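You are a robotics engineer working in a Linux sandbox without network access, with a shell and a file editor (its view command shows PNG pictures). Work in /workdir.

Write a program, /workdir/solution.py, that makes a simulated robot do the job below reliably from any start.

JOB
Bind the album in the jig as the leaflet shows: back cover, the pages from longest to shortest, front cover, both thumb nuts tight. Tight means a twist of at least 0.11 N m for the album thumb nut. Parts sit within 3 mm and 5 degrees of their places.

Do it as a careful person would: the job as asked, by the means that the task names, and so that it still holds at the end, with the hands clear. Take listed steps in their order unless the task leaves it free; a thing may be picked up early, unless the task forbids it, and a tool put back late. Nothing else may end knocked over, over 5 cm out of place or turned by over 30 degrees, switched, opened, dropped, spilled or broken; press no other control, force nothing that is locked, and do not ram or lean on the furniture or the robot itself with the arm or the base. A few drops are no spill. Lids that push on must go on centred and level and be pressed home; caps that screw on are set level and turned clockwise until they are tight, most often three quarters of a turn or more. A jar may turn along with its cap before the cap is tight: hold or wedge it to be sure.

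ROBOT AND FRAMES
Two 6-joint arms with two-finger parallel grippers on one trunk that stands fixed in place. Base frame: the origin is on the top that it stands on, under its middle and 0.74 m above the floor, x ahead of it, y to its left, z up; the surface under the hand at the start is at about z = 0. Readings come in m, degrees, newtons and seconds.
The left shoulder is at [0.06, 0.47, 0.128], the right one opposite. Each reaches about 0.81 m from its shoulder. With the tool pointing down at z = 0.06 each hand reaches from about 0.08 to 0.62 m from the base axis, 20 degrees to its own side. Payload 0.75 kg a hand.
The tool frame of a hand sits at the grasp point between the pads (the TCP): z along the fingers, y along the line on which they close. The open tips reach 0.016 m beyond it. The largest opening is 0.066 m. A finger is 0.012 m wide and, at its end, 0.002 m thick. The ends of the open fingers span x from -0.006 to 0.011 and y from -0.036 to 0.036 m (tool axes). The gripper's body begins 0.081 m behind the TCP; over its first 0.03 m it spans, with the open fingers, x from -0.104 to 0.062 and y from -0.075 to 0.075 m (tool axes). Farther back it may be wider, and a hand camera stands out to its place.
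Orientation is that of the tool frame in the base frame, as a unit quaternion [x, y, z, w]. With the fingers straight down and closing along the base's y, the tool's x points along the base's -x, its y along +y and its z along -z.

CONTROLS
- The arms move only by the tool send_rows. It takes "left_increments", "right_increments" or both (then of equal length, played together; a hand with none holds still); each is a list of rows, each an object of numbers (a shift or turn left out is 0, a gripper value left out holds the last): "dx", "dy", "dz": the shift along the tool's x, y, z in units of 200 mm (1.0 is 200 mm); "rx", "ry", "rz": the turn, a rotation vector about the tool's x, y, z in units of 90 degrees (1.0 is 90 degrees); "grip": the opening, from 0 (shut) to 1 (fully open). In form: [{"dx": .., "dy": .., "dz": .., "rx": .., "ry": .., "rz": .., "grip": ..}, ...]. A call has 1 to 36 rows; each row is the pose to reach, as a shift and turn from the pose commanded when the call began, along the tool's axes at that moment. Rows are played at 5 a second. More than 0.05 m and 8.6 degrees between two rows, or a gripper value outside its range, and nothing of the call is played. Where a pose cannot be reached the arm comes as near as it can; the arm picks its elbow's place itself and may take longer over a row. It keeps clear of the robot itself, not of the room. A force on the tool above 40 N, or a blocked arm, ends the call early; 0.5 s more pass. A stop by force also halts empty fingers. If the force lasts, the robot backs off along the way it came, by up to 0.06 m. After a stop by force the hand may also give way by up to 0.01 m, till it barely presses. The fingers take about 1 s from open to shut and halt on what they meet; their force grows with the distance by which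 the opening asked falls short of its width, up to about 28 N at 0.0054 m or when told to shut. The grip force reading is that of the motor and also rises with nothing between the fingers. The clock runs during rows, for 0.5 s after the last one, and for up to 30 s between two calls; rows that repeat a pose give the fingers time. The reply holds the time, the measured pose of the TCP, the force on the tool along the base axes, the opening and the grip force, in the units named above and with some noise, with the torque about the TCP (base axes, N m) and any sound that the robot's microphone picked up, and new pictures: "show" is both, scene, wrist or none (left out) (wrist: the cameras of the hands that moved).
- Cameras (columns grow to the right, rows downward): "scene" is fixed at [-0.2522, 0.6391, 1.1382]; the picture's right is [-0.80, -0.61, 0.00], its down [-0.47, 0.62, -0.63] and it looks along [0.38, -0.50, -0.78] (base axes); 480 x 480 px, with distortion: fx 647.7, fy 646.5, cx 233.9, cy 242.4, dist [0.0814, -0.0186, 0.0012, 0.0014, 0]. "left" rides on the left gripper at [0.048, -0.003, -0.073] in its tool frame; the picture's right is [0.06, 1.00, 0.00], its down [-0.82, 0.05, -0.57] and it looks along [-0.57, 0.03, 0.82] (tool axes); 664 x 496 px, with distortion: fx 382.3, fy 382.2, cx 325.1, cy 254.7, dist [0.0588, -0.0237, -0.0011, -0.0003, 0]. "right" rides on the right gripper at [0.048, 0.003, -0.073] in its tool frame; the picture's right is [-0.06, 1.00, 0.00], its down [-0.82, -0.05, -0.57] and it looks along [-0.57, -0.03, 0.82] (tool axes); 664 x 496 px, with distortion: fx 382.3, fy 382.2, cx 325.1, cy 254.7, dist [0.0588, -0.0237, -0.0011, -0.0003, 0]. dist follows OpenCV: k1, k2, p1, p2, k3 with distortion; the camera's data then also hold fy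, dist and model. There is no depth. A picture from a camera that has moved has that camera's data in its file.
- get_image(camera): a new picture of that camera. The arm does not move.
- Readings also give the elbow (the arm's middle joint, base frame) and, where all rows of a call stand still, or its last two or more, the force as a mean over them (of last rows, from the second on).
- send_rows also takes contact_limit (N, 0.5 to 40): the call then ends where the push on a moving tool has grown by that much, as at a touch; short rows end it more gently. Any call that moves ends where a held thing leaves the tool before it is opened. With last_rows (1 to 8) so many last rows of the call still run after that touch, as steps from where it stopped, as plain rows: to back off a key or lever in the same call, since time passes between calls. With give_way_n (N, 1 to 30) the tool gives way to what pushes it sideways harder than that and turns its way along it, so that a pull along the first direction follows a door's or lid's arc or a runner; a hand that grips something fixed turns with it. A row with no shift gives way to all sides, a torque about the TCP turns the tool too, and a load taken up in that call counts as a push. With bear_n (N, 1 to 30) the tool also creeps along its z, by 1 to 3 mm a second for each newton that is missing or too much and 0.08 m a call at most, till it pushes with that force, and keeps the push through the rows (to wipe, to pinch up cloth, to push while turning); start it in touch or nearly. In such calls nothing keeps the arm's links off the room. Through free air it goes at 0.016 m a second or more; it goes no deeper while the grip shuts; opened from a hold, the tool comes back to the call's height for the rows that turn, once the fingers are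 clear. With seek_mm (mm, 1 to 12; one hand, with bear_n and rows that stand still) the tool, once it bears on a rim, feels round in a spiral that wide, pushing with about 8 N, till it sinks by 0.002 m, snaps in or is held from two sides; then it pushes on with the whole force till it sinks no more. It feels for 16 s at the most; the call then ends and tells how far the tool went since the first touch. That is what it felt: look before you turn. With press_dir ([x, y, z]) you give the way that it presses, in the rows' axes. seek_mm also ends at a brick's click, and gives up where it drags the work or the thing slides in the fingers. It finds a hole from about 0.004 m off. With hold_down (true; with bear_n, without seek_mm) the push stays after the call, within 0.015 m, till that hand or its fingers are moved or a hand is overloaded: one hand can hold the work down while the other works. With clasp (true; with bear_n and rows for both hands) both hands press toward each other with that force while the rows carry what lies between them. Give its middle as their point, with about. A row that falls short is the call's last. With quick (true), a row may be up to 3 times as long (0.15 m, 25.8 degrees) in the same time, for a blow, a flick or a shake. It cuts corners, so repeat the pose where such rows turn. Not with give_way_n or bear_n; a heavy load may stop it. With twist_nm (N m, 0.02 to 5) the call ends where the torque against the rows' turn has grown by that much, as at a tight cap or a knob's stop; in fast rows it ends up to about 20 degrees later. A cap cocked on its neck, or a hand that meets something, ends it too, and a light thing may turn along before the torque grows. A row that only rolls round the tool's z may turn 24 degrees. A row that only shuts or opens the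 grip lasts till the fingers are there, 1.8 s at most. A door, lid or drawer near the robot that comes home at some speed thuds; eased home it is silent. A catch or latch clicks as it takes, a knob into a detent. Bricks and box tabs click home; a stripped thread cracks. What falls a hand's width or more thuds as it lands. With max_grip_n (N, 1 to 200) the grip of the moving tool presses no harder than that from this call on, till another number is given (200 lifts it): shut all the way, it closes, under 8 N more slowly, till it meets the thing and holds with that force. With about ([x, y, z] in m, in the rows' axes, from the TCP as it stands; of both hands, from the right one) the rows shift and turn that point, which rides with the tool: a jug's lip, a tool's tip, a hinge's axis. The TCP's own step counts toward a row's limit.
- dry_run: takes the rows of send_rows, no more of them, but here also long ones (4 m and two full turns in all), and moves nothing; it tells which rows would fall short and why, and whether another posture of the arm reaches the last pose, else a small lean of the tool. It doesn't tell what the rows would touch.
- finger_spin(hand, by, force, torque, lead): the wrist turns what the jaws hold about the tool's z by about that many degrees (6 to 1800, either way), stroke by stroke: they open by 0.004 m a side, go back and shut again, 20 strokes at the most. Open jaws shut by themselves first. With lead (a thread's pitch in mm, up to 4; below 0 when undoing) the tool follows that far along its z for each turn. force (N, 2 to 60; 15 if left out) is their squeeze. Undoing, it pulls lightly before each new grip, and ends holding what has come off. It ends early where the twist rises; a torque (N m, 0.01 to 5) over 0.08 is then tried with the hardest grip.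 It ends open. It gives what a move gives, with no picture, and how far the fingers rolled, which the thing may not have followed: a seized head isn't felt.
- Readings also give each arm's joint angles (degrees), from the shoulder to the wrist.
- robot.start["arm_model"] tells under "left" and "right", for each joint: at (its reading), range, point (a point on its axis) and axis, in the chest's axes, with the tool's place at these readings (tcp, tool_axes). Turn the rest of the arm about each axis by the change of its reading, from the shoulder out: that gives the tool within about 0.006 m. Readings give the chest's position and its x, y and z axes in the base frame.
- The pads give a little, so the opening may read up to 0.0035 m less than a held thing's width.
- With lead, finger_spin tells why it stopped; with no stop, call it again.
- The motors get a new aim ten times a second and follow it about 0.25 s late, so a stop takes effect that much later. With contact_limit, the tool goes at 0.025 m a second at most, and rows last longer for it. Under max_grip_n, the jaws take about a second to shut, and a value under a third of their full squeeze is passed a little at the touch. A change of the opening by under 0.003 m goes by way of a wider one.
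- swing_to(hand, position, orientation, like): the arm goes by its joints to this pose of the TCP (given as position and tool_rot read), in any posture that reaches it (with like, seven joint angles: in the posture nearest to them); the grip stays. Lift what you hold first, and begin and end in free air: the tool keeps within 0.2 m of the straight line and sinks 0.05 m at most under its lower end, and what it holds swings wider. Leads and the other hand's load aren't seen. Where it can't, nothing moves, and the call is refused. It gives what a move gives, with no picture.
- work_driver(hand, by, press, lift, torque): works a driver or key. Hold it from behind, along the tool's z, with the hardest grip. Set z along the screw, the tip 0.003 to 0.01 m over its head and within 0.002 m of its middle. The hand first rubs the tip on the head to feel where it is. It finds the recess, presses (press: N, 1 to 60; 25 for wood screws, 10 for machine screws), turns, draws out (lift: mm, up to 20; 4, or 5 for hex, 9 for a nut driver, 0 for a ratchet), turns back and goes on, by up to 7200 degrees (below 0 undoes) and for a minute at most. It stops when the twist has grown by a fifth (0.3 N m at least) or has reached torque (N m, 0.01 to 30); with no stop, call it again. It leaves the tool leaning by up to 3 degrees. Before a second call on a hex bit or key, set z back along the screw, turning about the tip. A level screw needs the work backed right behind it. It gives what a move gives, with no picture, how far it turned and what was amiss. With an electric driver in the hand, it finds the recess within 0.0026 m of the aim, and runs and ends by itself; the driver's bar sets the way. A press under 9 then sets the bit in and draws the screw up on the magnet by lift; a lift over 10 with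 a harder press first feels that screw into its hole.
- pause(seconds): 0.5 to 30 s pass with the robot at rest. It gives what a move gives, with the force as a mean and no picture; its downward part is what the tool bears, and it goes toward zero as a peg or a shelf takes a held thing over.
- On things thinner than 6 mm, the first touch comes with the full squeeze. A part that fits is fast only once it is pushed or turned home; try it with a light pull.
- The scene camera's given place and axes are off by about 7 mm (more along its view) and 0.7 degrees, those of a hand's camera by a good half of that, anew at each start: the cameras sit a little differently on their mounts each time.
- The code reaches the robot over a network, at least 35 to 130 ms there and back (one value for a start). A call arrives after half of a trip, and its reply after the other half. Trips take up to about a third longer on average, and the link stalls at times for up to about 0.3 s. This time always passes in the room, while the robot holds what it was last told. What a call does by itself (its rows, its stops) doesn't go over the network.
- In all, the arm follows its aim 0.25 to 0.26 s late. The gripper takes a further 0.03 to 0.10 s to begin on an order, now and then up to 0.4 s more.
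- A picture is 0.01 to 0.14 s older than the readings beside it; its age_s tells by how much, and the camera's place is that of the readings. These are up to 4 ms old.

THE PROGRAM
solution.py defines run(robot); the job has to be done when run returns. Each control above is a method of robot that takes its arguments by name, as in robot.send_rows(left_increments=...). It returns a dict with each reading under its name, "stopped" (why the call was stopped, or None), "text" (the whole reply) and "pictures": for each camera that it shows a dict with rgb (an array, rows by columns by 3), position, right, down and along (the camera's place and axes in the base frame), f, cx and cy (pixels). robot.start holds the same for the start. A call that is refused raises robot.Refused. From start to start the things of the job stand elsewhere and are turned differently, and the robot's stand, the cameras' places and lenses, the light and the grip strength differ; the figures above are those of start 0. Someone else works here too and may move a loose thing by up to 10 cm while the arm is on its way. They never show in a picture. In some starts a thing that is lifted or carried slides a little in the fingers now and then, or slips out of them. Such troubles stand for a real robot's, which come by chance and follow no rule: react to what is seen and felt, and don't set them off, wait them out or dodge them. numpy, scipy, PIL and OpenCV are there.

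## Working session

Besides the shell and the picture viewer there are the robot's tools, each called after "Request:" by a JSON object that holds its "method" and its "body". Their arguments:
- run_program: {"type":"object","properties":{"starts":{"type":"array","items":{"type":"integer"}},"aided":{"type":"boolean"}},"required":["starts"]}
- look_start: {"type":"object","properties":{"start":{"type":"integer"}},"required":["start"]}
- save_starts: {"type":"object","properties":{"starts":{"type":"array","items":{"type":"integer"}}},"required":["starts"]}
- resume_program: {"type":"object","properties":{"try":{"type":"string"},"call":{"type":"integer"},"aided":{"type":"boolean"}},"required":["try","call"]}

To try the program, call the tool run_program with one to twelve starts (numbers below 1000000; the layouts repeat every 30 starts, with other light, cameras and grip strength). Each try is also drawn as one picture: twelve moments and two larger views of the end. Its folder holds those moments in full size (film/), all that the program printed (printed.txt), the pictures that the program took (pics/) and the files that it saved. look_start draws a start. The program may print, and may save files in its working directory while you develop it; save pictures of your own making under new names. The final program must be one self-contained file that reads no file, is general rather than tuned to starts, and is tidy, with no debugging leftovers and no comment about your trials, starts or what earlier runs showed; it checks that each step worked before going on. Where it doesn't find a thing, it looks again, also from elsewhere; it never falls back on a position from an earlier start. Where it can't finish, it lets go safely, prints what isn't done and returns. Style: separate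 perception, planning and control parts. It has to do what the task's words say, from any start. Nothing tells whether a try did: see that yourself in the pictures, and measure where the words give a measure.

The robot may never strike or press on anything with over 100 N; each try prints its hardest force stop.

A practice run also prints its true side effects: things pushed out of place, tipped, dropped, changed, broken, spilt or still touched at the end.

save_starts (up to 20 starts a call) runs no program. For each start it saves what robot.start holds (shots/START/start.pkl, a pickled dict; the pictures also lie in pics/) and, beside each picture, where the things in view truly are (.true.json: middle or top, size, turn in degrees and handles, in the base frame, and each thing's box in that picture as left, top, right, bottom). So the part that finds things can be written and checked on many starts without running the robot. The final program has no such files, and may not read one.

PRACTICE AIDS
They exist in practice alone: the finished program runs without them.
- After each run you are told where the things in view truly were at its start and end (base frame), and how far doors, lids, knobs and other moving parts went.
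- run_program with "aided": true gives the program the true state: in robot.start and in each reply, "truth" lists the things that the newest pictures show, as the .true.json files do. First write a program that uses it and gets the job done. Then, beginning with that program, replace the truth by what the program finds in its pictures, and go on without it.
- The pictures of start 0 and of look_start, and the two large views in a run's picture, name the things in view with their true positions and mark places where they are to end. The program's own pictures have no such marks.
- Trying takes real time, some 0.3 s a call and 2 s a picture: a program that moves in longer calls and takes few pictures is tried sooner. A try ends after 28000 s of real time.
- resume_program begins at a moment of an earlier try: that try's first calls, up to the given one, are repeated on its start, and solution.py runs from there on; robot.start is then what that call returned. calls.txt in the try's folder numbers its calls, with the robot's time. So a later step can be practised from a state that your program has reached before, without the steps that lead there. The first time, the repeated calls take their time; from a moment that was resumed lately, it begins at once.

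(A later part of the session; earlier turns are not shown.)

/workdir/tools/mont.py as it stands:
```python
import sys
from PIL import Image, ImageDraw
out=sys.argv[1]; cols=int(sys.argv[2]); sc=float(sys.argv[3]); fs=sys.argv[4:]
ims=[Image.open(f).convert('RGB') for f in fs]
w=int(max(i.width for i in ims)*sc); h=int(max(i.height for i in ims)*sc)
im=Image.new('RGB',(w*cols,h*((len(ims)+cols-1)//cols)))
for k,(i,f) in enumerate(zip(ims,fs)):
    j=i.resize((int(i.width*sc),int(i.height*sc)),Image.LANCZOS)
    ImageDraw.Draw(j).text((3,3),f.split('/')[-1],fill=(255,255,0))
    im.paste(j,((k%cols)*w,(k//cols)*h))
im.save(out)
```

```bash
cd /workdir && grep "cal " runs/023_start19/log.txt runs/014_start19/log.txt| cut -c1-300; grep -v "fit \|noticed\|posts \|check_at\|roll 10\| twist 0.* \[\]" runs/023_start19/log.txt | cut -c1-210 | awk 'f||/c714/{f=1;print}' | sed -n 1,150p
```

```text
runs/023_start19/log.txt:[1277.4 c961 p68] cal left [ 1.08  0.45 -0.01 -3.67 -0.95 -3.53  0.01 -0.12] [-0.03 -1.36  2.26 -0.37 -0.03 -0.15] [-0.13  0.31  0.04] mount [ 49.38  -1.81 -69.42] white [  0.02  -0.01 182.33]
runs/023_start19/log.txt:[1277.4 c961 p68] cal right [ 0.06  0.12 -0.06 -0.27 -0.73  1.78 -0.08 -0.13] [ 0.03  1.36  0.32 -0.67 -0.09 -1.14] [0.38 0.06 0.02] mount [ 43.68   5.99 -66.51] white [ -0.    -0.01 151.67]
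runs/014_start19/log.txt:[ 68.6 c32 p10] cal left [ 1.11  0.63 -0.58 -3.59 -0.68 -3.78 -0.01 -0.01] [-0.03  0.24  0.8  -0.3  -0.06 -0.33] [-0.21  0.25  0.04] mount [ 49.38  -1.81 -69.42] white [  0.02  -0.01 182.33]
runs/014_start19/log.txt:[ 68.6 c32 p10] cal right [ 0.04  0.86 -0.51 -0.17 -0.41  1.97 -0.4  -0.29] [ 0.03 -0.24  0.53 -0.63  0.89 -0.36] [ 0.38 -0.04  0.02] mount [ 43.68   5.99 -66.51] white [ -0.    -0.01 151.67]
runs/014_start19/log.txt:[557.8 c376 p74] cal left [ 1.05  0.39 -0.12 -3.66 -0.88 -3.62  0.07 -0.1 ] [-0.03 -1.22  1.74 -0.38 -0.02 -0.23] [-0.16  0.29  0.04] mount [ 49.38  -1.81 -69.42] white [  0.02  -0.01 182.33]
runs/014_start19/log.txt:[557.8 c376 p74] cal right [ 0.02  0.25 -0.1  -0.23 -0.78  1.82 -0.12 -0.06] [ 0.03  1.22  0.82 -0.49  0.18 -1.16] [0.42 0.01 0.02] mount [ 43.68   5.99 -66.51] white [ -0.    -0.01 151.67]
[968.9 c714 p29]   move l to [195.32 148.97  47.16 112.84   5.  ] err [-0.58 -0.61 -1.09  0.23  0.19 -0.44] F [0.7, -0.1, 2.3]
[968.9 c714 p29]   lowered, left -1.1
[970.0 c715 p29]   move l to [195.32 148.97  40.09 112.84   5.  ] err [-0.1  -1.18  0.4   0.11 -0.09  0.19] F [0.7, -0.5, 2.4]
[971.0 c716 p29]   move l to [195.32 148.97  34.32 112.84   5.  ] err [-0.29 -0.8  -1.35  0.13  0.08  0.1 ] F [-0.3, -1.5, 3.0]
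[971.9 c717 p29]   move l to [195.32 148.97  28.16 112.84   5.  ] err [ 0.69  0.8   0.82  0.11 -0.    0.15] F [-0.4, -1.6, 3.3]
[971.9 c717 p29]   lowered, left 0.8
[973.5 c718 p29]   opening l 0 -> 0.0206 32.9
[974.8 c719 p29]   move l to [196.44 150.58  47.67 112.95   4.69] err [ 0.46 -0.71  2.43 -0.03  0.02 -0.22] F [-0.2, 1.4, -5.1]
[975.9 c721 p30]   held True [  2.28  -0.04 -22.37   0.49  -3.19   0.12]
[977.8 c722 p30]   move l to [197.01 149.57 102.55 113.17   4.67] err [ 0.55 -1.07  0.02  0.01 -0.52  0.14] F [0.1, 0.0, -3.8]
[980.1 c723 p30]   move l to [318.59 -32.76 107.48 117.03   5.  ] err [-1.95  3.54 -4.12  0.64  0.41  0.7 ] F [-7.2, 11.5, -3.0]
[981.1 c725 p31]   held True [  2.16  -0.1  -22.5    0.02  -2.52   0.14]
[982.4 c726 p31]   move l to [306.   -11.73 106.56 117.05   5.  ] err [ 0.41 -1.39 -2.43 -0.28  1.06 -0.53] F [6.4, -11.2, -0.5]
[983.4 c727 p31]   move l to [306.   -11.73  98.35 117.05   5.  ] err [-0.51  0.19 -0.39 -0.32 -0.12 -0.45] F [5.8, -11.2, -0.7]
[984.7 c728 p31]   move l to [306.   -11.73  92.56 117.05   5.  ] err [-0.17 -0.52  2.51 -0.34 -0.38 -0.51] F [0.7, 1.3, 2.0]
[985.6 c729 p31]   move l to [306.   -11.73  92.56 117.05   5.  ] err [-0.31 -0.41 -0.8  -0.32 -0.37 -0.12] F [1.7, -3.2, 1.5]
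[985.6 c729 p31]   lowered, left -0.8
[986.7 c731 p32]   held False [  2.16  -0.1  -22.5    0.02  -2.52   0.14]
[986.7 c731 p32] PRINT the second thumb nut is not seen in the fingers
[988.3 c732 p32]   move l to [305.5  -11.62 102.82 117.16   5.27] err [ 0.9  -1.94  0.52  0.03 -0.15  0.42] F [0.2, -1.6, -3.2]
[990.6 c733 p32]   move l to [196.01 149.77  98.98 112.69   5.01] err [-1.98 -0.45  3.01 -0.13 -1.14 -0.22] F [3.0, -4.9, -0.2]
[992.2 c734 p32]   move l to [196.01 149.77  48.98 112.69   5.01] err [ 1.27  0.74  0.62 -0.09  0.34 -0.46] F [0.1, -1.7, 3.6]
[993.3 c735 p32]   move l to [196.01 149.77  43.06 112.69   5.01] err [ 0.83 -0.07 -1.71  0.05  0.45 -0.14] F [-0.1, -0.8, 2.0]
[994.3 c736 p32]   move l to [196.01 149.77  35.67 112.69   5.01] err [-1.09 -0.07 -0.06 -0.08  0.15 -0.06] F [0.6, -0.6, 2.7]
[995.4 c737 p32]   move l to [196.01 149.77  29.98 112.69   5.01] err [-0.27  0.08 -0.36 -0.2   0.12 -0.26] F [-0.2, -0.7, 1.3]
[995.4 c737 p32]   lowered, left -0.4
[996.6 c738 p32]   opening l 33 -> 0.0329 0.2
[999.1 c739 p32]   move l to [195.53 150.09 115.   112.86   4.85] err [ 1.79  0.38  3.1  -0.06 -0.24  0.01] F [-0.9, -1.1, -4.7]
[1000.5 c740 p32]   opening l 66 -> 0.0659 0.0
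[1001.8 c741 p32]   move l to [173.65 202.3  170.   112.98   0.  ] err [-2.92  0.07 -1.11  0.38 -0.24  0.08] F [2.0, -6.3, 1.6]
[1002.8 c743 p33]   find second thumb nut pic 33 [195.96 149.82   8.56   1.59   0.  ]
[1002.8 c743 p33] STEP second thumb nut
[1006.1 c744 p33]   move l to [304.98 -35.13 115.   117.05   5.  ] err [ 4.5   2.16 -6.32 -0.33  0.94  0.25] F [-6.3, 13.2, -2.9]
[1007.1 c746 p34] PICK second thumb nut left [195.94 149.83   8.52   3.8    0.  ] grip [  0.77   0.   -21.35   0.    -5.     0.  ] cost 0.1 lean 0
[1009.8 c747 p34]   move l to [195.64 150.54  99.87 112.99   5.  ] err [-3.12  2.19  1.12 -0.13 -0.5   0.01] F [3.1, -5.8, -0.2]
[1012.6 c750 p35]   move l to [195.72 149.98  56.98 112.97   5.  ] err [-0.96 -1.21 -0.24  0.06 -0.4  -0.25] F [-0.2, -1.0, 3.3]
[1014.9 c753 p36]   move l to [195.83 149.8   51.98 112.97   5.  ] err [ 1.18 -0.31  1.09 -0.04 -0.57 -0.2 ] F [0.7, -1.9, 3.8]
[1015.9 c754 p36]   move l to [195.83 149.8   47.62 112.97   5.  ] err [ 1.    0.22  0.21 -0.   -0.15 -0.06] F [1.0, -0.6, 3.1]
[1015.9 c754 p36]   lowered, left 0.2
[1017.1 c755 p36]   move l to [195.83 149.8   41.43 112.97   5.  ] err [ 0.73 -0.22  0.3  -0.05 -0.09 -0.  ] F [1.2, -0.7, 2.9]
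[1018.2 c756 p36]   move l to [195.83 149.8   35.17 112.97   5.  ] err [ 0.11 -0.14 -0.76  0.01 -0.09  0.06] F [1.0, -1.0, 3.6]
[1019.1 c757 p36]   move l to [195.83 149.8   28.62 112.97   5.  ] err [-1.02 -1.3  -0.61  0.01 -0.19  0.18] F [0.7, -0.5, 2.5]
[1019.1 c757 p36]   lowered, left -0.6
[1020.7 c758 p36]   opening l 0 -> 0.0211 33.0
[1022.0 c759 p36]   move l to [194.08 148.39  47.21 112.78   5.2 ] err [ 1.09 -1.83  0.81  0.02 -0.13  0.06] F [0.7, 0.2, -5.5]
[1023.1 c761 p37]   held True [  0.84   0.03 -21.68   0.86  -3.82   0.13]
[1025.0 c762 p37]   move l to [195.17 146.34 101.95 112.62   5.42] err [-1.6   2.73  0.87 -0.08  0.19 -0.15] F [0.6, 0.4, -4.9]
[1027.4 c763 p37]   move l to [318.68 -32.53 106.85 117.04   5.  ] err [ 2.01  2.9  -6.2   0.62  0.19  0.82] F [-6.6, 12.1, -2.8]
[1028.4 c765 p38]   held True [  1.07  -0.06 -22.23   0.17  -3.24   0.14]
[1029.9 c766 p38]   move l to [306.33 -12.47 106.35 117.05   5.  ] err [ 0.06 -0.65 -3.32 -0.19  0.74 -0.61] F [6.3, -11.6, 0.1]
[1030.9 c767 p38]   move l to [306.33 -12.47  97.69 117.05   5.  ] err [-0.32  0.55  1.   -0.15 -0.07 -0.23] F [5.9, -11.8, 0.7]
[1032.2 c768 p38]   move l to [306.33 -12.47  92.35 117.05   5.  ] err [ 0.12 -0.76  3.85 -0.15 -0.32  0.11] F [0.8, -1.7, 2.3]
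[1033.2 c769 p38]   move l to [306.33 -12.47  92.35 117.05   5.  ] err [-0.34 -0.25 -1.15 -0.14 -0.31  0.27] F [1.2, -2.2, 2.0]
[1033.2 c769 p38]   lowered, left -1.1
[1034.2 c771 p39]   held True [  1.07   0.08 -22.22   0.59  -3.17   0.08]
[1035.3 c772 p39]   move l to [306.31 -12.45  86.34 117.05   5.  ] err [-0.05 -0.17  1.2  -0.29 -0.34  0.41] F [-0.1, -1.4, 2.4]
[1036.3 c773 p39]   move l to [306.31 -12.45  86.34 117.05   5.  ] err [-0.05  0.04  0.28 -0.22 -0.24  0.41] F [0.7, 0.6, 1.0]
[1036.3 c773 p39]   lowered, left 0.3
[1037.2 c774 p39]   move l to [306.31 -12.45  84.06 117.05   5.  ] err [ 0.02 -0.45  0.35 -0.22 -0.25  0.33] F [0.4, -1.8, 3.2]
[1038.2 c775 p39]   move l to [306.31 -12.45  81.77 117.05   5.  ] err [-0.8   0.64 -0.91 -0.4  -0.13  0.38] F [1.1, -2.0, 1.9]
[1039.3 c776 p39]   move l to [306.31 -12.45  78.52 117.05   5.  ] err [ 0.35 -0.55  1.91 -0.23 -0.5   0.39] F [-3.4, 6.4, -1.5]
[1040.5 c777 p39]   move l to [306.31 -12.45  78.23 117.05   5.  ] err [ 2.33  0.08 -0.53 -0.18 -0.4   0.14] F [1.3, -1.8, 4.7]
[1041.6 c778 p39]   move l to [306.31 -12.45  75.77 117.05   5.  ] err [ 2.05  0.34  2.11 -0.52 -0.32  0.32] F [3.8, -5.9, 0.8]
[1042.7 c779 p39]   move l to [306.31 -12.45  75.86 117.05   5.  ] err [ 1.62  0.44  1.71 -0.4  -0.54  0.02] F [6.4, -8.2, 2.1]
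[1042.7 c779 p39]   lowered, left 3.7
[1043.8 c781 p40]   held True [  1.19   0.17 -22.45   1.15  -2.93   0.01]
[1043.8 c781 p40] PRINT the second thumb nut has missed its post; lifting it again
[1045.3 c782 p40]   move l to [307.52 -12.08 101.   117.14   5.57] err [-3.82  0.92 -8.89  0.2   1.21  0.3 ] F [0.1, -0.4, -3.6]
[1046.3 c784 p41]   held True [  1.1    0.13 -22.29   1.03  -3.03  -0.02]
[1047.4 c785 p41]   move l to [303.7  -11.37 102.53 116.85   4.36] err [ 0.2  -0.44  0.08 -0.02  0.   -0.01] F [0.4, -1.1, -4.8]
[1048.3 c786 p41]   move l to [318.66 -32.35 107.41 117.05   5.  ] err [-0.23 -0.22  5.   -0.01 -0.84  0.18] F [-7.0, 11.4, -3.5]
[1049.4 c788 p42]   held True [  1.02   0.   -22.24   0.56  -2.96  -0.06]
[1050.7 c789 p42]   move l to [306.16 -13.09 106.35 117.01   5.  ] err [ 1.71  0.2  -4.96  0.07  0.5   0.3 ] F [5.0, -9.8, 0.7]
[1051.6 c790 p42]   move l to [306.16 -13.09  96.87 117.01   5.  ] err [-0.22 -0.1   1.53  0.08  0.5   0.44] F [7.1, -11.1, 1.1]
[1052.6 c791 p42]   move l to [306.16 -13.09  92.35 117.01   5.  ] err [-1.52 -0.4  -0.23  0.11  0.08  0.59] F [6.1, -11.9, 0.0]
[1052.6 c791 p42]   lowered, left -0.2
[1053.6 c793 p43]   held True [  1.1    0.05 -22.29   0.55  -3.15  -0.31]
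[1055.2 c794 p43]   move l to [306.2  -13.05  86.4  117.01   5.  ] err [-1.09  1.2   0.02  0.08  0.24  0.5 ] F [0.4, -3.1, -0.3]
[1055.2 c794 p43]   lowered, left 0.0
[1056.2 c795 p43]   move l to [306.2  -13.05  84.93 117.01   5.  ] err [ 0.36 -1.03  3.21  0.12 -0.32  0.49] F [-3.8, 5.8, -0.8]
[1057.1 c796 p43]   move l to [306.2  -13.05  86.64 117.01   5.  ] err [ 0.36 -0.41  0.48  0.19 -0.22  0.65] F [4.5, -8.3, 0.5]
[1058.0 c797 p43]   move l to [306.2  -13.05  84.47 117.01   5.  ] err [ 0.31  0.08 -2.61  0.02 -0.28 -0.2 ] F [4.6, -11.4, 0.6]
[1059.4 c798 p43]   move l to [306.2  -13.05  79.21 117.01   5.  ] err [ 0.66 -0.03  0.78 -0.01 -0.55 -0.42] F [1.2, -0.5, 3.5]
[1060.3 c799 p43]   move l to [306.2  -13.05  77.96 117.01   5.  ] err [-0.3   0.91 -0.21  0.01  0.12 -0.43] F [-1.7, 4.9, 1.7]
[1061.3 c800 p43]   move l to [306.2  -13.05  75.82 117.01   5.  ] err [ 0.76 -2.11  1.8   0.03 -0.04 -0.61] F [-4.8, 11.1, -1.1]
[1062.2 c801 p43]   move l to [306.2  -13.05  75.77 117.01   5.  ] err [ 0.43 -0.8  -1.22  0.   -0.12 -0.05] F [8.1, -13.5, 0.1]
[1062.2 c801 p43]   lowered, left 0.6
[1063.3 c803 p44]   held True [  0.69  -0.08 -21.88  -0.54  -2.15  -0.29]
[1064.6 c804 p44]   opening l 33 -> 0.033 0.0
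[1066.1 c805 p44]   move l to [306.15 -12.95 115.   116.91   4.8 ] err [-1.17  0.81 -2.48  0.16  0.15  0.46] F [1.3, -2.3, -3.1]
[1067.5 c806 p44]   opening l 66 -> 0.0658 0.0
[1068.5 c808 p45] STEP second thumb nut
[1073.0 c809 p45]   move l to [280. 470. 200. 180.   0.] err [-6.93  1.01 -0.38  1.13  0.29  0.18] F [4.5, -0.3, 0.7]
[1081.5 c811 p45]   move r to [307.17 -14.6  100.2   16.52   0.  ] err [ 5.35  3.46 -5.49 -1.54  0.66  0.27] F [-4.9, -10.0, -1.1]
[1083.9 c814 p46]   opening r 37 -> 0.037 0.2
[1084.9 c816 p47]   on post [306.39 -14.41  53.32  -0.14   4.74] to go 2022 in hand [-7.57  0.54 41.43] off post [-0.77  0.05 -3.86]
[1086.2 c817 p47]   move r to [306.39 -14.41  88.94  16.6    0.  ] err [-1.4  -1.18 -3.98 -0.63 -0.15  0.13] F [6.4, 11.1, -0.4]
[1087.6 c818 p47]   move r to [306.39 -14.41  81.08  16.6    0.  ] err [-0.46 -1.11  0.59  0.22 -0.5   0.25] F [-1.8, -2.0, -0.2]
[1088.5 c819 p47]   move r to [306.39 -14.41  77.2   16.6    0.  ] err [-0.06 -0.4   0.67  0.22 -0.5   0.25] F [-2.7, -4.0, 1.2]
[1088.5 c819 p47]   lowered, left 0.7
[1089.7 c820 p47]   settle [4.71 0.32 0.5 ] F [0.0, -0.3, 3.1]
[1090.7 c822 p48]   on post [306.48 -14.25  53.31  -0.11   1.11] to go 2018 in hand [-4.58 -1.29 17.03] off post [-0.67  0.21 -3.87]
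[1092.2 c823 p48]   opening r 0 -> 0.0198 33.2
[1095.4 c824 p48]   roll 270 q6 133.0 twist 0.110 [305.82 -11.6   69.31 107.51   0.54] F [-2.8, -3.3, 0.7] gap 0.0198
[1096.5 c825 p48]   opening r 37 -> 0.0372 0.0
[1099.7 c826 p48]   roll -270 q6 -136.1 twist 0.082 [308.48 -13.36  67.18  16.24   0.74] F [-0.2, -0.5, 1.8] gap 0.0372
[1100.8 c827 p48]   move r to [306.48 -14.25  92.2   16.6    0.  ] err [ 0.41 -0.64 -7.45 -1.07 -0.32  0.38] F [-0.1, 0.0, -4.3]
[1102.0 c828 p48]   move r to [306.48 -14.25  80.98  16.6    0.  ] err [-1.17 -1.35  0.49 -0.03 -0.31  0.38] F [5.1, 10.7, 0.3]
[1103.1 c829 p48]   move r to [306.48 -14.25  77.2   16.6    0.  ] err [0.22 1.33 4.4  0.38 0.09 0.38] F [-5.3, -9.4, -1.0]
[1104.2 c830 p48]   move r to [306.48 -14.25  77.2   16.6    0.  ] err [-0.76 -0.94 -2.53  0.08 -0.29  0.49] F [0.8, 2.1, 2.5]
[1104.2 c830 p48]   lowered, left -2.5
[1105.2 c831 p48]   settle [ 3.12 -2.01 -2.54] F [-3.8, -6.9, 0.3]
[1106.2 c833 p49]   on post [307.64 -15.21  52.34  -0.08   1.64] to go 1672 in hand [-1.76 -1.74 15.28] off post [ 0.48 -0.75 -4.83]
[1107.8 c834 p49]   opening r 0 -> 0.0206 33.2
[1111.0 c835 p49]   roll 270 q6 133.0 twist 0.148 [306.94 -13.79  67.68 107.35   1.06] F [-4.5, -7.9, -0.5] gap 0.0206
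[1112.7 c836 p49]   opening r 37 -> 0.0372 0.1
[1115.9 c837 p49]   roll -270 q6 -136.3 twist 0.090 [307.7  -14.46  66.66  16.35   0.7 ] F [-1.2, -1.4, 0.7] gap 0.0372
[1117.0 c838 p49]   move r to [307.64 -15.21  92.2   16.44   0.  ] err [ 0.87 -0.31 -6.13 -0.52 -0.13  0.22] F [0.4, 1.1, -3.4]
[1118.2 c839 p49]   move r to [307.64 -15.21  81.64  16.44   0.  ] err [ 0.08 -1.41  1.13 -0.17 -0.2   0.21] F [4.7, 10.0, -0.8]
[1119.5 c840 p49]   move r to [307.64 -15.21  77.2   16.44   0.  ] err [ 0.97 -0.2   1.39  0.02  0.16  0.1 ] F [0.2, 0.5, 2.7]
[1120.5 c841 p49]   move r to [307.64 -15.21  77.2   16.44   0.  ] err [0.47 0.3  0.79 0.02 0.16 0.08] F [0.2, 0.6, 3.1]
[1120.5 c841 p49]   lowered, left 0.8
[1121.6 c842 p49]   settle [2.66 0.12 0.89] F [0.6, 1.2, 3.6]
[1122.6 c844 p50]   on post [307.91 -15.51  53.01   0.16   1.18] to go 1913 in hand [-2.5  -0.42 17.75] off post [ 0.75 -1.05 -4.16]
[1124.1 c845 p50]   opening r 0 -> 0.0204 33.0
[1127.3 c846 p50]   roll 270 q6 132.9 twist 0.140 [306.73 -12.8   68.9  107.42   0.6 ] F [-4.2, -4.6, -0.2] gap 0.0204
[1128.8 c847 p50]   opening r 37 -> 0.0371 0.0
[1132.0 c848 p50]   roll -270 q6 -136.2 twist 0.090 [309.79 -14.66  66.98  16.25   0.9 ] F [0.0, 1.0, 1.1] gap 0.0371
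[1133.1 c849 p50]   move r to [307.91 -15.51  92.2   16.4    0.  ] err [-0.58 -1.1  -7.26 -0.66 -0.85  0.05] F [0.2, 0.5, -3.9]
[1134.3 c850 p50]   move r to [307.91 -15.51  81.07  16.4    0.  ] err [-0.98 -1.51  1.1   0.17 -0.16  0.06] F [5.5, 10.7, -1.0]
[1135.4 c851 p50]   move r to [307.91 -15.51  77.2   16.4    0.  ] err [1.31 0.17 4.61 0.68 0.37 0.17] F [-5.0, -6.0, -0.4]
[1136.6 c852 p50]   move r to [307.91 -15.51  77.2   16.4    0.  ] err [-0.91  0.43 -1.42 -0.33  0.23  0.03] F [-0.4, -0.6, 2.3]
[1136.6 c852 p50]   lowered, left -1.4
[1137.5 c853 p50]   settle [ 1.07  1.84 -0.7 ] F [0.8, 2.4, 2.0]
[1138.5 c855 p51]   on post [308.14 -15.31  52.46   0.12   1.79] to go 1712 in hand [-1.45  1.05 16.83] off post [ 0.99 -0.85 -4.71]
[1140.0 c856 p51]   opening r 0 -> 0.0202 33.0
[1143.2 c857 p51]   roll 270 q6 133.0 twist 0.165 [307.24 -13.7   67.99 107.19   0.73] F [-0.6, 1.4, 3.5] gap 0.0202
[1144.3 c858 p51]   opening r 37 -> 0.0374 0.0
[1147.5 c859 p51]   roll -270 q6 -136.2 twist 0.108 [310.4  -16.36  67.57  16.13   0.91] F [-2.7, -3.5, 0.8] gap 0.0374
[1148.6 c860 p51]   move r to [308.14 -15.31  92.2   16.39   0.  ] err [-0.44  0.29 -4.52 -0.29 -0.11  0.5 ] F [-0.1, -0.2, -3.3]
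[1150.2 c861 p51]   move r to [308.14 -15.31  82.44  16.39   0.  ] err [-0.44  0.59  1.25 -0.08  0.04  0.16] F [0.1, 0.7, 3.2]
[1151.3 c862 p51]   move r to [308.14 -15.31  77.2   16.39   0.  ] err [-0.23  0.71 -0.92 -0.08  0.04  0.04] F [0.3, 0.2, 2.4]
[1151.3 c862 p51]   lowered, left -0.9
[1152.3 c863 p51]   settle [2.16 0.83 0.18] F [-0.8, -1.8, 2.5]
[1153.3 c865 p52]   on post [307.82 -15.56  50.77   0.01   2.36] to go 1105 in hand [-2.73 -0.08 18.89] off post [ 0.66 -1.1  -6.4 ]
[1154.8 c866 p52]   opening r 0 -> 0.0205 32.8
[1158.0 c867 p52]   roll 270 q6 132.8 twist 0.183 [307.04 -12.4   68.7  107.51   0.66] F [-0.5, 0.0, 2.5] gap 0.0205
[1159.1 c868 p52]   opening r 37 -> 0.0373 0.0
[1162.2 c869 p52]   roll -270 q6 -136.2 twist 0.071 [313.12 -18.06  65.86  15.79   1.06] F [-0.5, -2.0, 0.7] gap 0.0373
[1163.4 c870 p52]   move r to [307.82 -15.56  92.2   16.4    0.  ] err [-1.43  0.74 -3.52 -0.41 -0.12 -0.18] F [0.0, 0.6, -3.2]
```

```bash
cd /workdir && grep  "fit second\|PRINT\|on post" runs/023_start19/log.txt | cut -c1-200 | sed -n 12,75p; python3 tools/mont.py view/m.png 3 0.7 runs/023_start19/fit_0{32,39,49,50,51,52}.jpg
```

```text
[962.8 c708 p28]     fit second thumb nut 0.66 66/39 d [ 0.18  0.67  0.56  0.32 -0.09 -0.19] sd [0.35 0.36 0.85 0.8  0.82 2.99]
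[965.8 c711 p29]     fit second thumb nut 0.82 66/48 d [ 0.04  0.22  0.45 -0.13 -0.42  0.12] sd [0.34 0.3  0.61 0.71 0.72 3.  ]
[975.9 c721 p30]     fit second thumb nut 0.93 52/24 d [ 1.75  0.23 -0.11  0.39 -1.81 -0.02] sd [0.4  0.17 0.41 0.7  0.54 1.99]
[981.1 c725 p31]     fit second thumb nut 0.93 41/24 d [ 0.14 -0.13 -0.1  -0.48 -0.67  0.02] sd [0.34 0.19 0.37 0.77 0.64 1.99]
[986.7 c731 p32]     fit second thumb nut 0.82 28/21 d [ 0.01 -0.11 -0.04 -0.68  0.04 -0.02] sd [0.37 0.19 0.41 0.77 0.65 1.99]
[986.7 c731 p32]     fit second thumb nut 0.82 27/21 d [-0.06 -0.14  0.05 -0.55  0.11 -0.07] sd [0.38 0.21 0.43 0.86 0.67 4.87]
[986.7 c731 p32] PRINT the second thumb nut is not seen in the fingers
[1010.8 c749 p35]     fit second thumb nut 0.83 83/42 d [ 0.06 -0.79 -1.07  0.06  0.16 -0.07] sd [0.22 0.36 0.65 0.77 0.76 3.  ]
[1013.7 c752 p36]     fit second thumb nut 0.89 72/48 d [ 0.31 -0.41 -0.66  0.02 -0.26  0.14] sd [0.22 0.35 0.52 0.73 0.65 2.98]
[1023.1 c761 p37]     fit second thumb nut 0.93 52/24 d [ 1.39  0.29 -0.91  0.85 -1.38 -0.02] sd [0.42 0.17 0.43 0.71 0.56 1.99]
[1028.4 c765 p38]     fit second thumb nut 0.93 40/24 d [ 0.46 -0.17 -0.53 -0.68 -0.57 -0.01] sd [0.35 0.2  0.38 0.83 0.63 1.99]
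[1034.2 c771 p39]     fit second thumb nut 0.86 30/21 d [ 0.03  0.02  0.01  0.42 -0.08 -0.05] sd [0.37 0.2  0.44 0.82 0.64 1.99]
[1043.8 c781 p40]     fit second thumb nut 0.82 32/24 d [ 0.21  0.13 -0.23  0.56 -0.24 -0.05] sd [0.33 0.2  0.42 0.84 0.61 1.99]
[1043.8 c781 p40] PRINT the second thumb nut has missed its post; lifting it again
[1046.3 c784 p41]     fit second thumb nut 0.86 31/23 d [-0.12 -0.01  0.16 -0.12  0.1  -0.04] sd [0.34 0.19 0.41 0.81 0.6  1.99]
[1049.4 c788 p42]     fit second thumb nut 0.95 42/24 d [-0.06 -0.05  0.05 -0.47 -0.07 -0.06] sd [0.35 0.2  0.37 0.81 0.64 1.99]
[1053.6 c793 p43]     fit second thumb nut 0.83 29/22 d [ 0.04 -0.05 -0.08 -0.04  0.16 -0.05] sd [0.36 0.19 0.43 0.81 0.62 1.99]
[1053.6 c793 p43]     fit second thumb nut 0.83 30/22 d [ 0.01 -0.05 -0.05 -0.01  0.18 -0.25] sd [0.35 0.21 0.43 0.9  0.64 4.84]
[1063.3 c803 p44]     fit second thumb nut 0.85 33/24 d [-0.03 -0.29  0.42 -1.09 -0.99 -0.  ] sd [0.33 0.21 0.45 0.86 0.65 1.99]
[1068.5 c808 p45]     fit second thumb nut 0.95 55/44 d [ 0.41 -0.24 -0.58 -0.23 -1.4   0.03] sd [0.36 0.22 0.66 0.96 0.72 2.  ]
[1082.5 c813 p46]     fit second thumb nut 0.84 41/48 d [-1.17 -0.24  0.56 -0.2  -0.33  0.45] sd [0.19 0.29 0.56 0.96 0.85 2.92]
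[1084.9 c816 p47]     fit second thumb nut 0.91 43/43 d [-0.77  0.05  0.16 -2.59  3.98 -0.05] sd [0.3  0.21 0.69 1.2  1.23 1.99]
[1084.9 c816 p47]   on post [306.39 -14.41  53.32  -0.14   4.74] to go 2022 in hand [-7.57  0.54 41.43] off post [-0.77  0.05 -3.86]
[1090.7 c822 p48]     fit second thumb nut 0.92 47/43 d [-0.67  0.21 -0.01 -0.48  1.   -0.1 ] sd [0.33 0.19 0.42 0.83 1.23 1.99]
[1090.7 c822 p48]   on post [306.48 -14.25  53.31  -0.11   1.11] to go 2018 in hand [-4.58 -1.29 17.03] off post [-0.67  0.21 -3.87]
[1106.2 c833 p49]     fit second thumb nut 0.94 48/48 d [ 0.48 -0.75 -0.96  0.04  1.64 -0.08] sd [0.3  0.18 0.34 0.7  0.89 1.99]
[1106.2 c833 p49]   on post [307.64 -15.21  52.34  -0.08   1.64] to go 1672 in hand [-1.76 -1.74 15.28] off post [ 0.48 -0.75 -4.83]
[1122.6 c844 p50]     fit second thumb nut 0.79 45/48 d [ 0.75 -1.05  0.67 -0.77  0.89  0.16] sd [0.38 0.2  0.49 1.05 1.66 1.98]
[1122.6 c844 p50]   on post [307.91 -15.51  53.01   0.16   1.18] to go 1913 in hand [-2.5  -0.42 17.75] off post [ 0.75 -1.05 -4.16]
[1138.5 c855 p51]     fit second thumb nut 0.84 49/43 d [ 0.99 -0.85 -0.56 -1.76  0.32  0.13] sd [0.33 0.17 0.36 0.85 1.1  1.99]
[1138.5 c855 p51]   on post [308.14 -15.31  52.46   0.12   1.79] to go 1712 in hand [-1.45  1.05 16.83] off post [ 0.99 -0.85 -4.71]
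[1153.3 c865 p52]     fit second thumb nut 0.91 48/43 d [ 0.66 -1.1  -1.69 -2.17  0.94  0.03] sd [0.34 0.19 0.45 1.18 0.81 1.99]
[1153.3 c865 p52]   on post [307.82 -15.56  50.77   0.01   2.36] to go 1105 in hand [-2.73 -0.08 18.89] off post [ 0.66 -1.1  -6.4 ]
[1170.4 c877 p53]     fit second thumb nut 0.91 52/48 d [-0.77 -0.77 -1.28 -0.2   1.04  0.13] sd [0.29 0.18 0.44 0.78 0.71 1.99]
[1170.4 c877 p53]   on post [306.39 -15.23  49.49   0.13   1.05] to go 644 in hand [-3.68 -2.23 20.63] off post [-0.77 -0.77 -7.68]
[1186.4 c888 p54]     fit second thumb nut 0.67 38/48 d [ 2.07 -0.62  1.53  1.76  0.84 -0.21] sd [0.34 0.21 0.31 0.85 1.46 1.98]
[1186.4 c888 p54] PRINT the second thumb nut is not seen on its post
[1202.1 c895 p56]     fit second thumb nut 0.84 54/46 d [-0.12 -0.43  1.07  0.27  0.09 -0.09] sd [0.31 0.17 0.63 0.67 0.7  2.96]
[1204.4 c898 p57]     fit second thumb nut 0.88 51/42 d [-0.18 -0.2  -0.44  0.73  0.59 -0.09] sd [0.31 0.2  0.64 0.86 0.77 2.  ]
[1204.4 c898 p57]   on post [307.11 -14.91  48.75  -0.08   0.94] to go 377 in hand [-2.51  3.28 52.67] off post [-0.18 -0.2  -8.41]
[1212.5 c906 p58]     fit second thumb nut 0.84 48/43 d [ 0.22 -0.54  0.6  -0.75  0.46 -0.19] sd [0.29 0.17 0.33 0.68 0.75 1.99]
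[1212.5 c906 p58]   on post [307.5  -15.25  49.35  -0.19   0.88] to go 594 in hand [-2.46 -0.86 19.52] off post [ 0.22 -0.54 -7.81]
[1227.9 c916 p59]     fit second thumb nut 0.83 43/43 d [ 0.19 -0.56 -0.43 -0.58 -0.02 -0.07] sd [0.38 0.19 0.5  0.92 0.76 1.99]
[1227.9 c916 p59]   on post [307.48 -15.27  48.92  -0.07   0.58] to go 440 in hand [-3.43 -0.82 21.54] off post [ 0.19 -0.56 -8.24]
[1244.1 c927 p60]     fit second thumb nut 0.91 49/43 d [-0.22 -0.62 -1.41 -0.74  0.55 -0.23] sd [0.3  0.19 0.42 0.75 0.68 1.99]
[1244.1 c927 p60]   on post [307.06 -15.33  47.51  -0.23   0.92] to go -68 in hand [-4.35 -1.48 21.34] off post [-0.22 -0.62 -9.65]
[1269.9 c959 p68]     fit second thumb nut 0.90 73/45 d [ 0.62  0.14  1.02 -0.75  0.82 -0.07] sd [0.27 0.32 0.39 0.63 0.8  1.97]
[1269.9 c959 p68]   on post [307.91 -14.57  48.54  -0.07   1.12] to go 301 in hand [-6.01  0.46 18.74] off post [ 0.62  0.14 -8.63]
```

View /workdir/view/m.png

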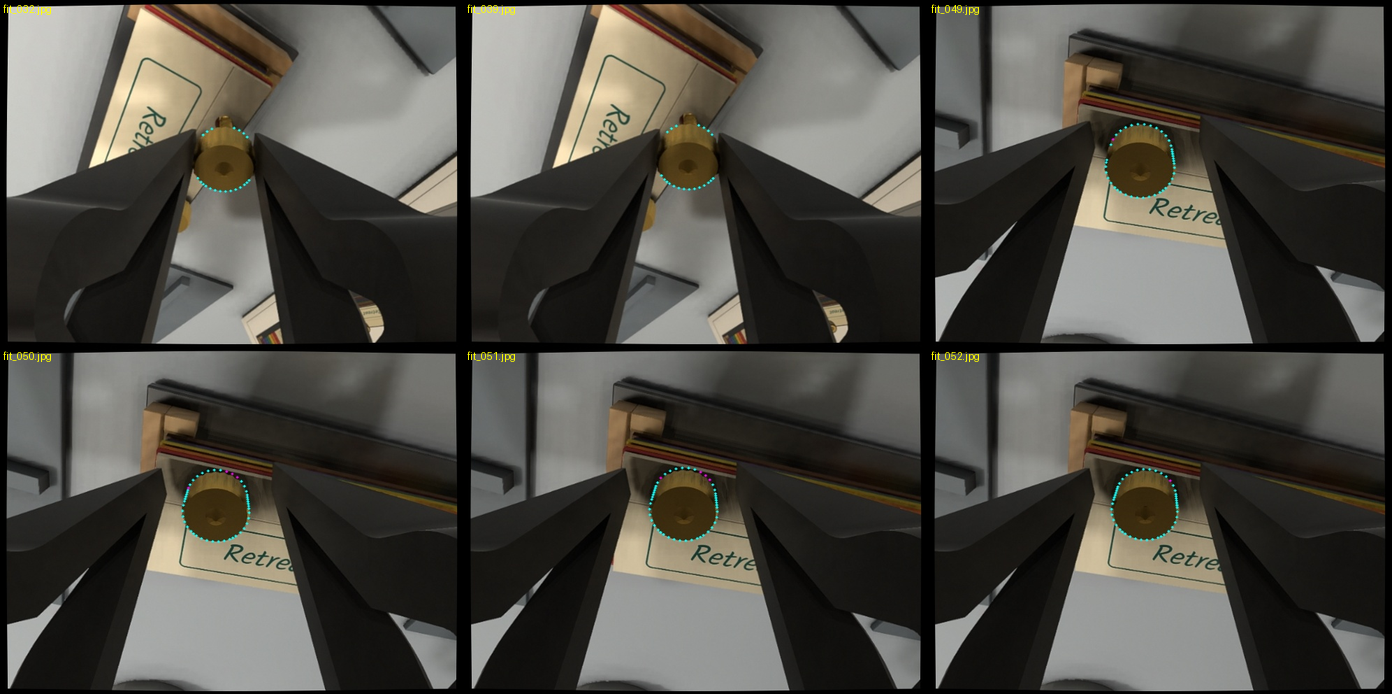

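```bash
cd /workdir && grep -h STOPPED runs/*/log.txt | sed 's/^[^]]*]//' | sed 's/[0-9.]\+/N/g' | sort | uniq -c | sort -rn | head; ls -la --time-style=full-iso runs/023_start19/{solution.py,log.txt,film.png,fit_001.jpg}; cat tools/lib.py
```

```text
      5  send_rows {} STOPPED stopped in row N (right hand): the force on the tool passed its limit at N N (the readings are from after the stop); the commanded pose is now the measured one
      1  send_rows {} STOPPED stopped in row N (right hand): the held thing left the tool; the commanded pose is now the measured one
      1  send_rows {'twist_nm': N} STOPPED stopped in row N (right hand): the held thing left the tool; the commanded pose is now the measured one
      1  finger_spin {'hand': 'right', 'by': N, 'lead': N, 'torque': N} STOPPED the grip shut on nothing
      1  finger_spin {'hand': 'right', 'by': N, 'lead': N, 'torque': N} STOPPED the arm has no room for the strokes
-rw-r--r-- 1 agent agent 795748 1970-01-01 00:00:00.000000000 +0000 runs/023_start19/film.png
-rw-r--r-- 1 agent agent  70764 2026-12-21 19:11:11.076692568 +0000 runs/023_start19/fit_001.jpg
-rw-r--r-- 1 agent agent  51729 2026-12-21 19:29:42.255526348 +0000 runs/023_start19/log.txt
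-rw-r--r-- 1 agent agent 210415 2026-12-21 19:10:59.567205455 +0000 runs/023_start19/solution.py
import os; os.environ['OMP_NUM_THREADS']=os.environ['OPENBLAS_NUM_THREADS']='1'
import glob,pickle,json,time
for _f in sorted(glob.glob('/workdir/src/*.py')): exec(compile(open(_f).read(),_f,'exec'))
np.set_printoptions(linewidth=200,suppress=True,precision=2)
def reading(r,h): return pose(Rotation.from_quat(r[h+'_tool_rot']).as_matrix(),r[h+'_position'])
def campose(p): return pose(Rotation.from_matrix(np.array([p['right'],p['down'],p['along']]).T).as_matrix(),p['position'])
PAL=np.array([(110,110,110),(255,240,200),(110,60,30),(220,170,100),(140,50,180),(40,80,220),(30,160,60),(255,220,0),(255,120,0),(220,20,20),(0,0,0)],np.uint8)
def labimg(v): return PAL[v.labels]
def save(name,ims,cols,sc=1):
    h=max(i.shape[0] for i in ims);w=max(i.shape[1] for i in ims);o=np.zeros((h*((len(ims)+cols-1)//cols),w*cols,3),np.uint8)
    for k,i in enumerate(ims): o[k//cols*h:k//cols*h+i.shape[0],k%cols*w:k%cols*w+i.shape[1]]=i
    cv2.imwrite(name,cv2.resize(o,None,fx=sc,fy=sc,interpolation=cv2.INTER_AREA)[...,::-1])
def overlay(v,items,im=None):
    im=np.ascontiguousarray(v.rgb.astype(np.uint8)) if im is None else im
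    for th,at,oth in items:
        P,px,n,m,sl=outline(v,th,at,oth)
        if not len(P): continue
        o,ok=find_edges(v,px,n,m,3);o/=sl
        for a,k,e in zip(px,ok,o): cv2.circle(im,tuple((a*16).round().astype(int)),20,(0,255,255) if k and abs(e)<1.5 else (255,0,255),-1,cv2.LINE_AA,4)
        if th.holes:
            for a in find_rims(v,th,at,oth,2)[1]: cv2.circle(im,tuple((a*16).round().astype(int)),14,(255,255,255),-1,cv2.LINE_AA,4)
    return im
import sys, types
class _Un(pickle.Unpickler):
    def find_class(s, m, n): return globals()[n] if m == 'sol' else super().find_class(m, n)
class Run:
    def __init__(s, tag):
        s.R = glob.glob('/workdir/runs/%s*' % tag)[0]
        s.D = pickle.load(open(s.R + '/dbg.pkl', 'rb'))
        fs = sorted(glob.glob(s.R + '/pics/*.png'), key=lambda f: int(f.split('/')[-1].split('_')[0]))
        s.files = fs[-s.D['pics']:]
        s.states = sorted(glob.glob(s.R + '/state_*.pkl'))
    def state(s, k=-1): return _Un(open(s.states[k], 'rb')).load()
    def view(s, n):
        f = s.files[n - 1]; j = json.load(open(f[:-3] + 'json')); j['rgb'] = cv2.imread(f)[..., ::-1].copy(); j.setdefault('f', j.get('fx'))
        v = View(j); _, v.side, v.q, v.gap, v.wh, v.mount = [x for x in s.D['shots'] if x[0] == n][0]; v.sort_materials(v.wh, inv(v.mount), v.gap); return v
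    def shot(s, n, b=None):
        v = s.view(n); b = b or s.state(); return Shot(b.models[v.side], v.q, v)
def crop(im, c, r, sc):
    im = np.pad(im, ((r, r), (r, r), (0, 0))); x, y = int(c[0]), int(c[1])
    return cv2.resize(im[y:y + 2 * r, x:x + 2 * r], None, fx=sc, fy=sc, interpolation=cv2.INTER_CUBIC)
```

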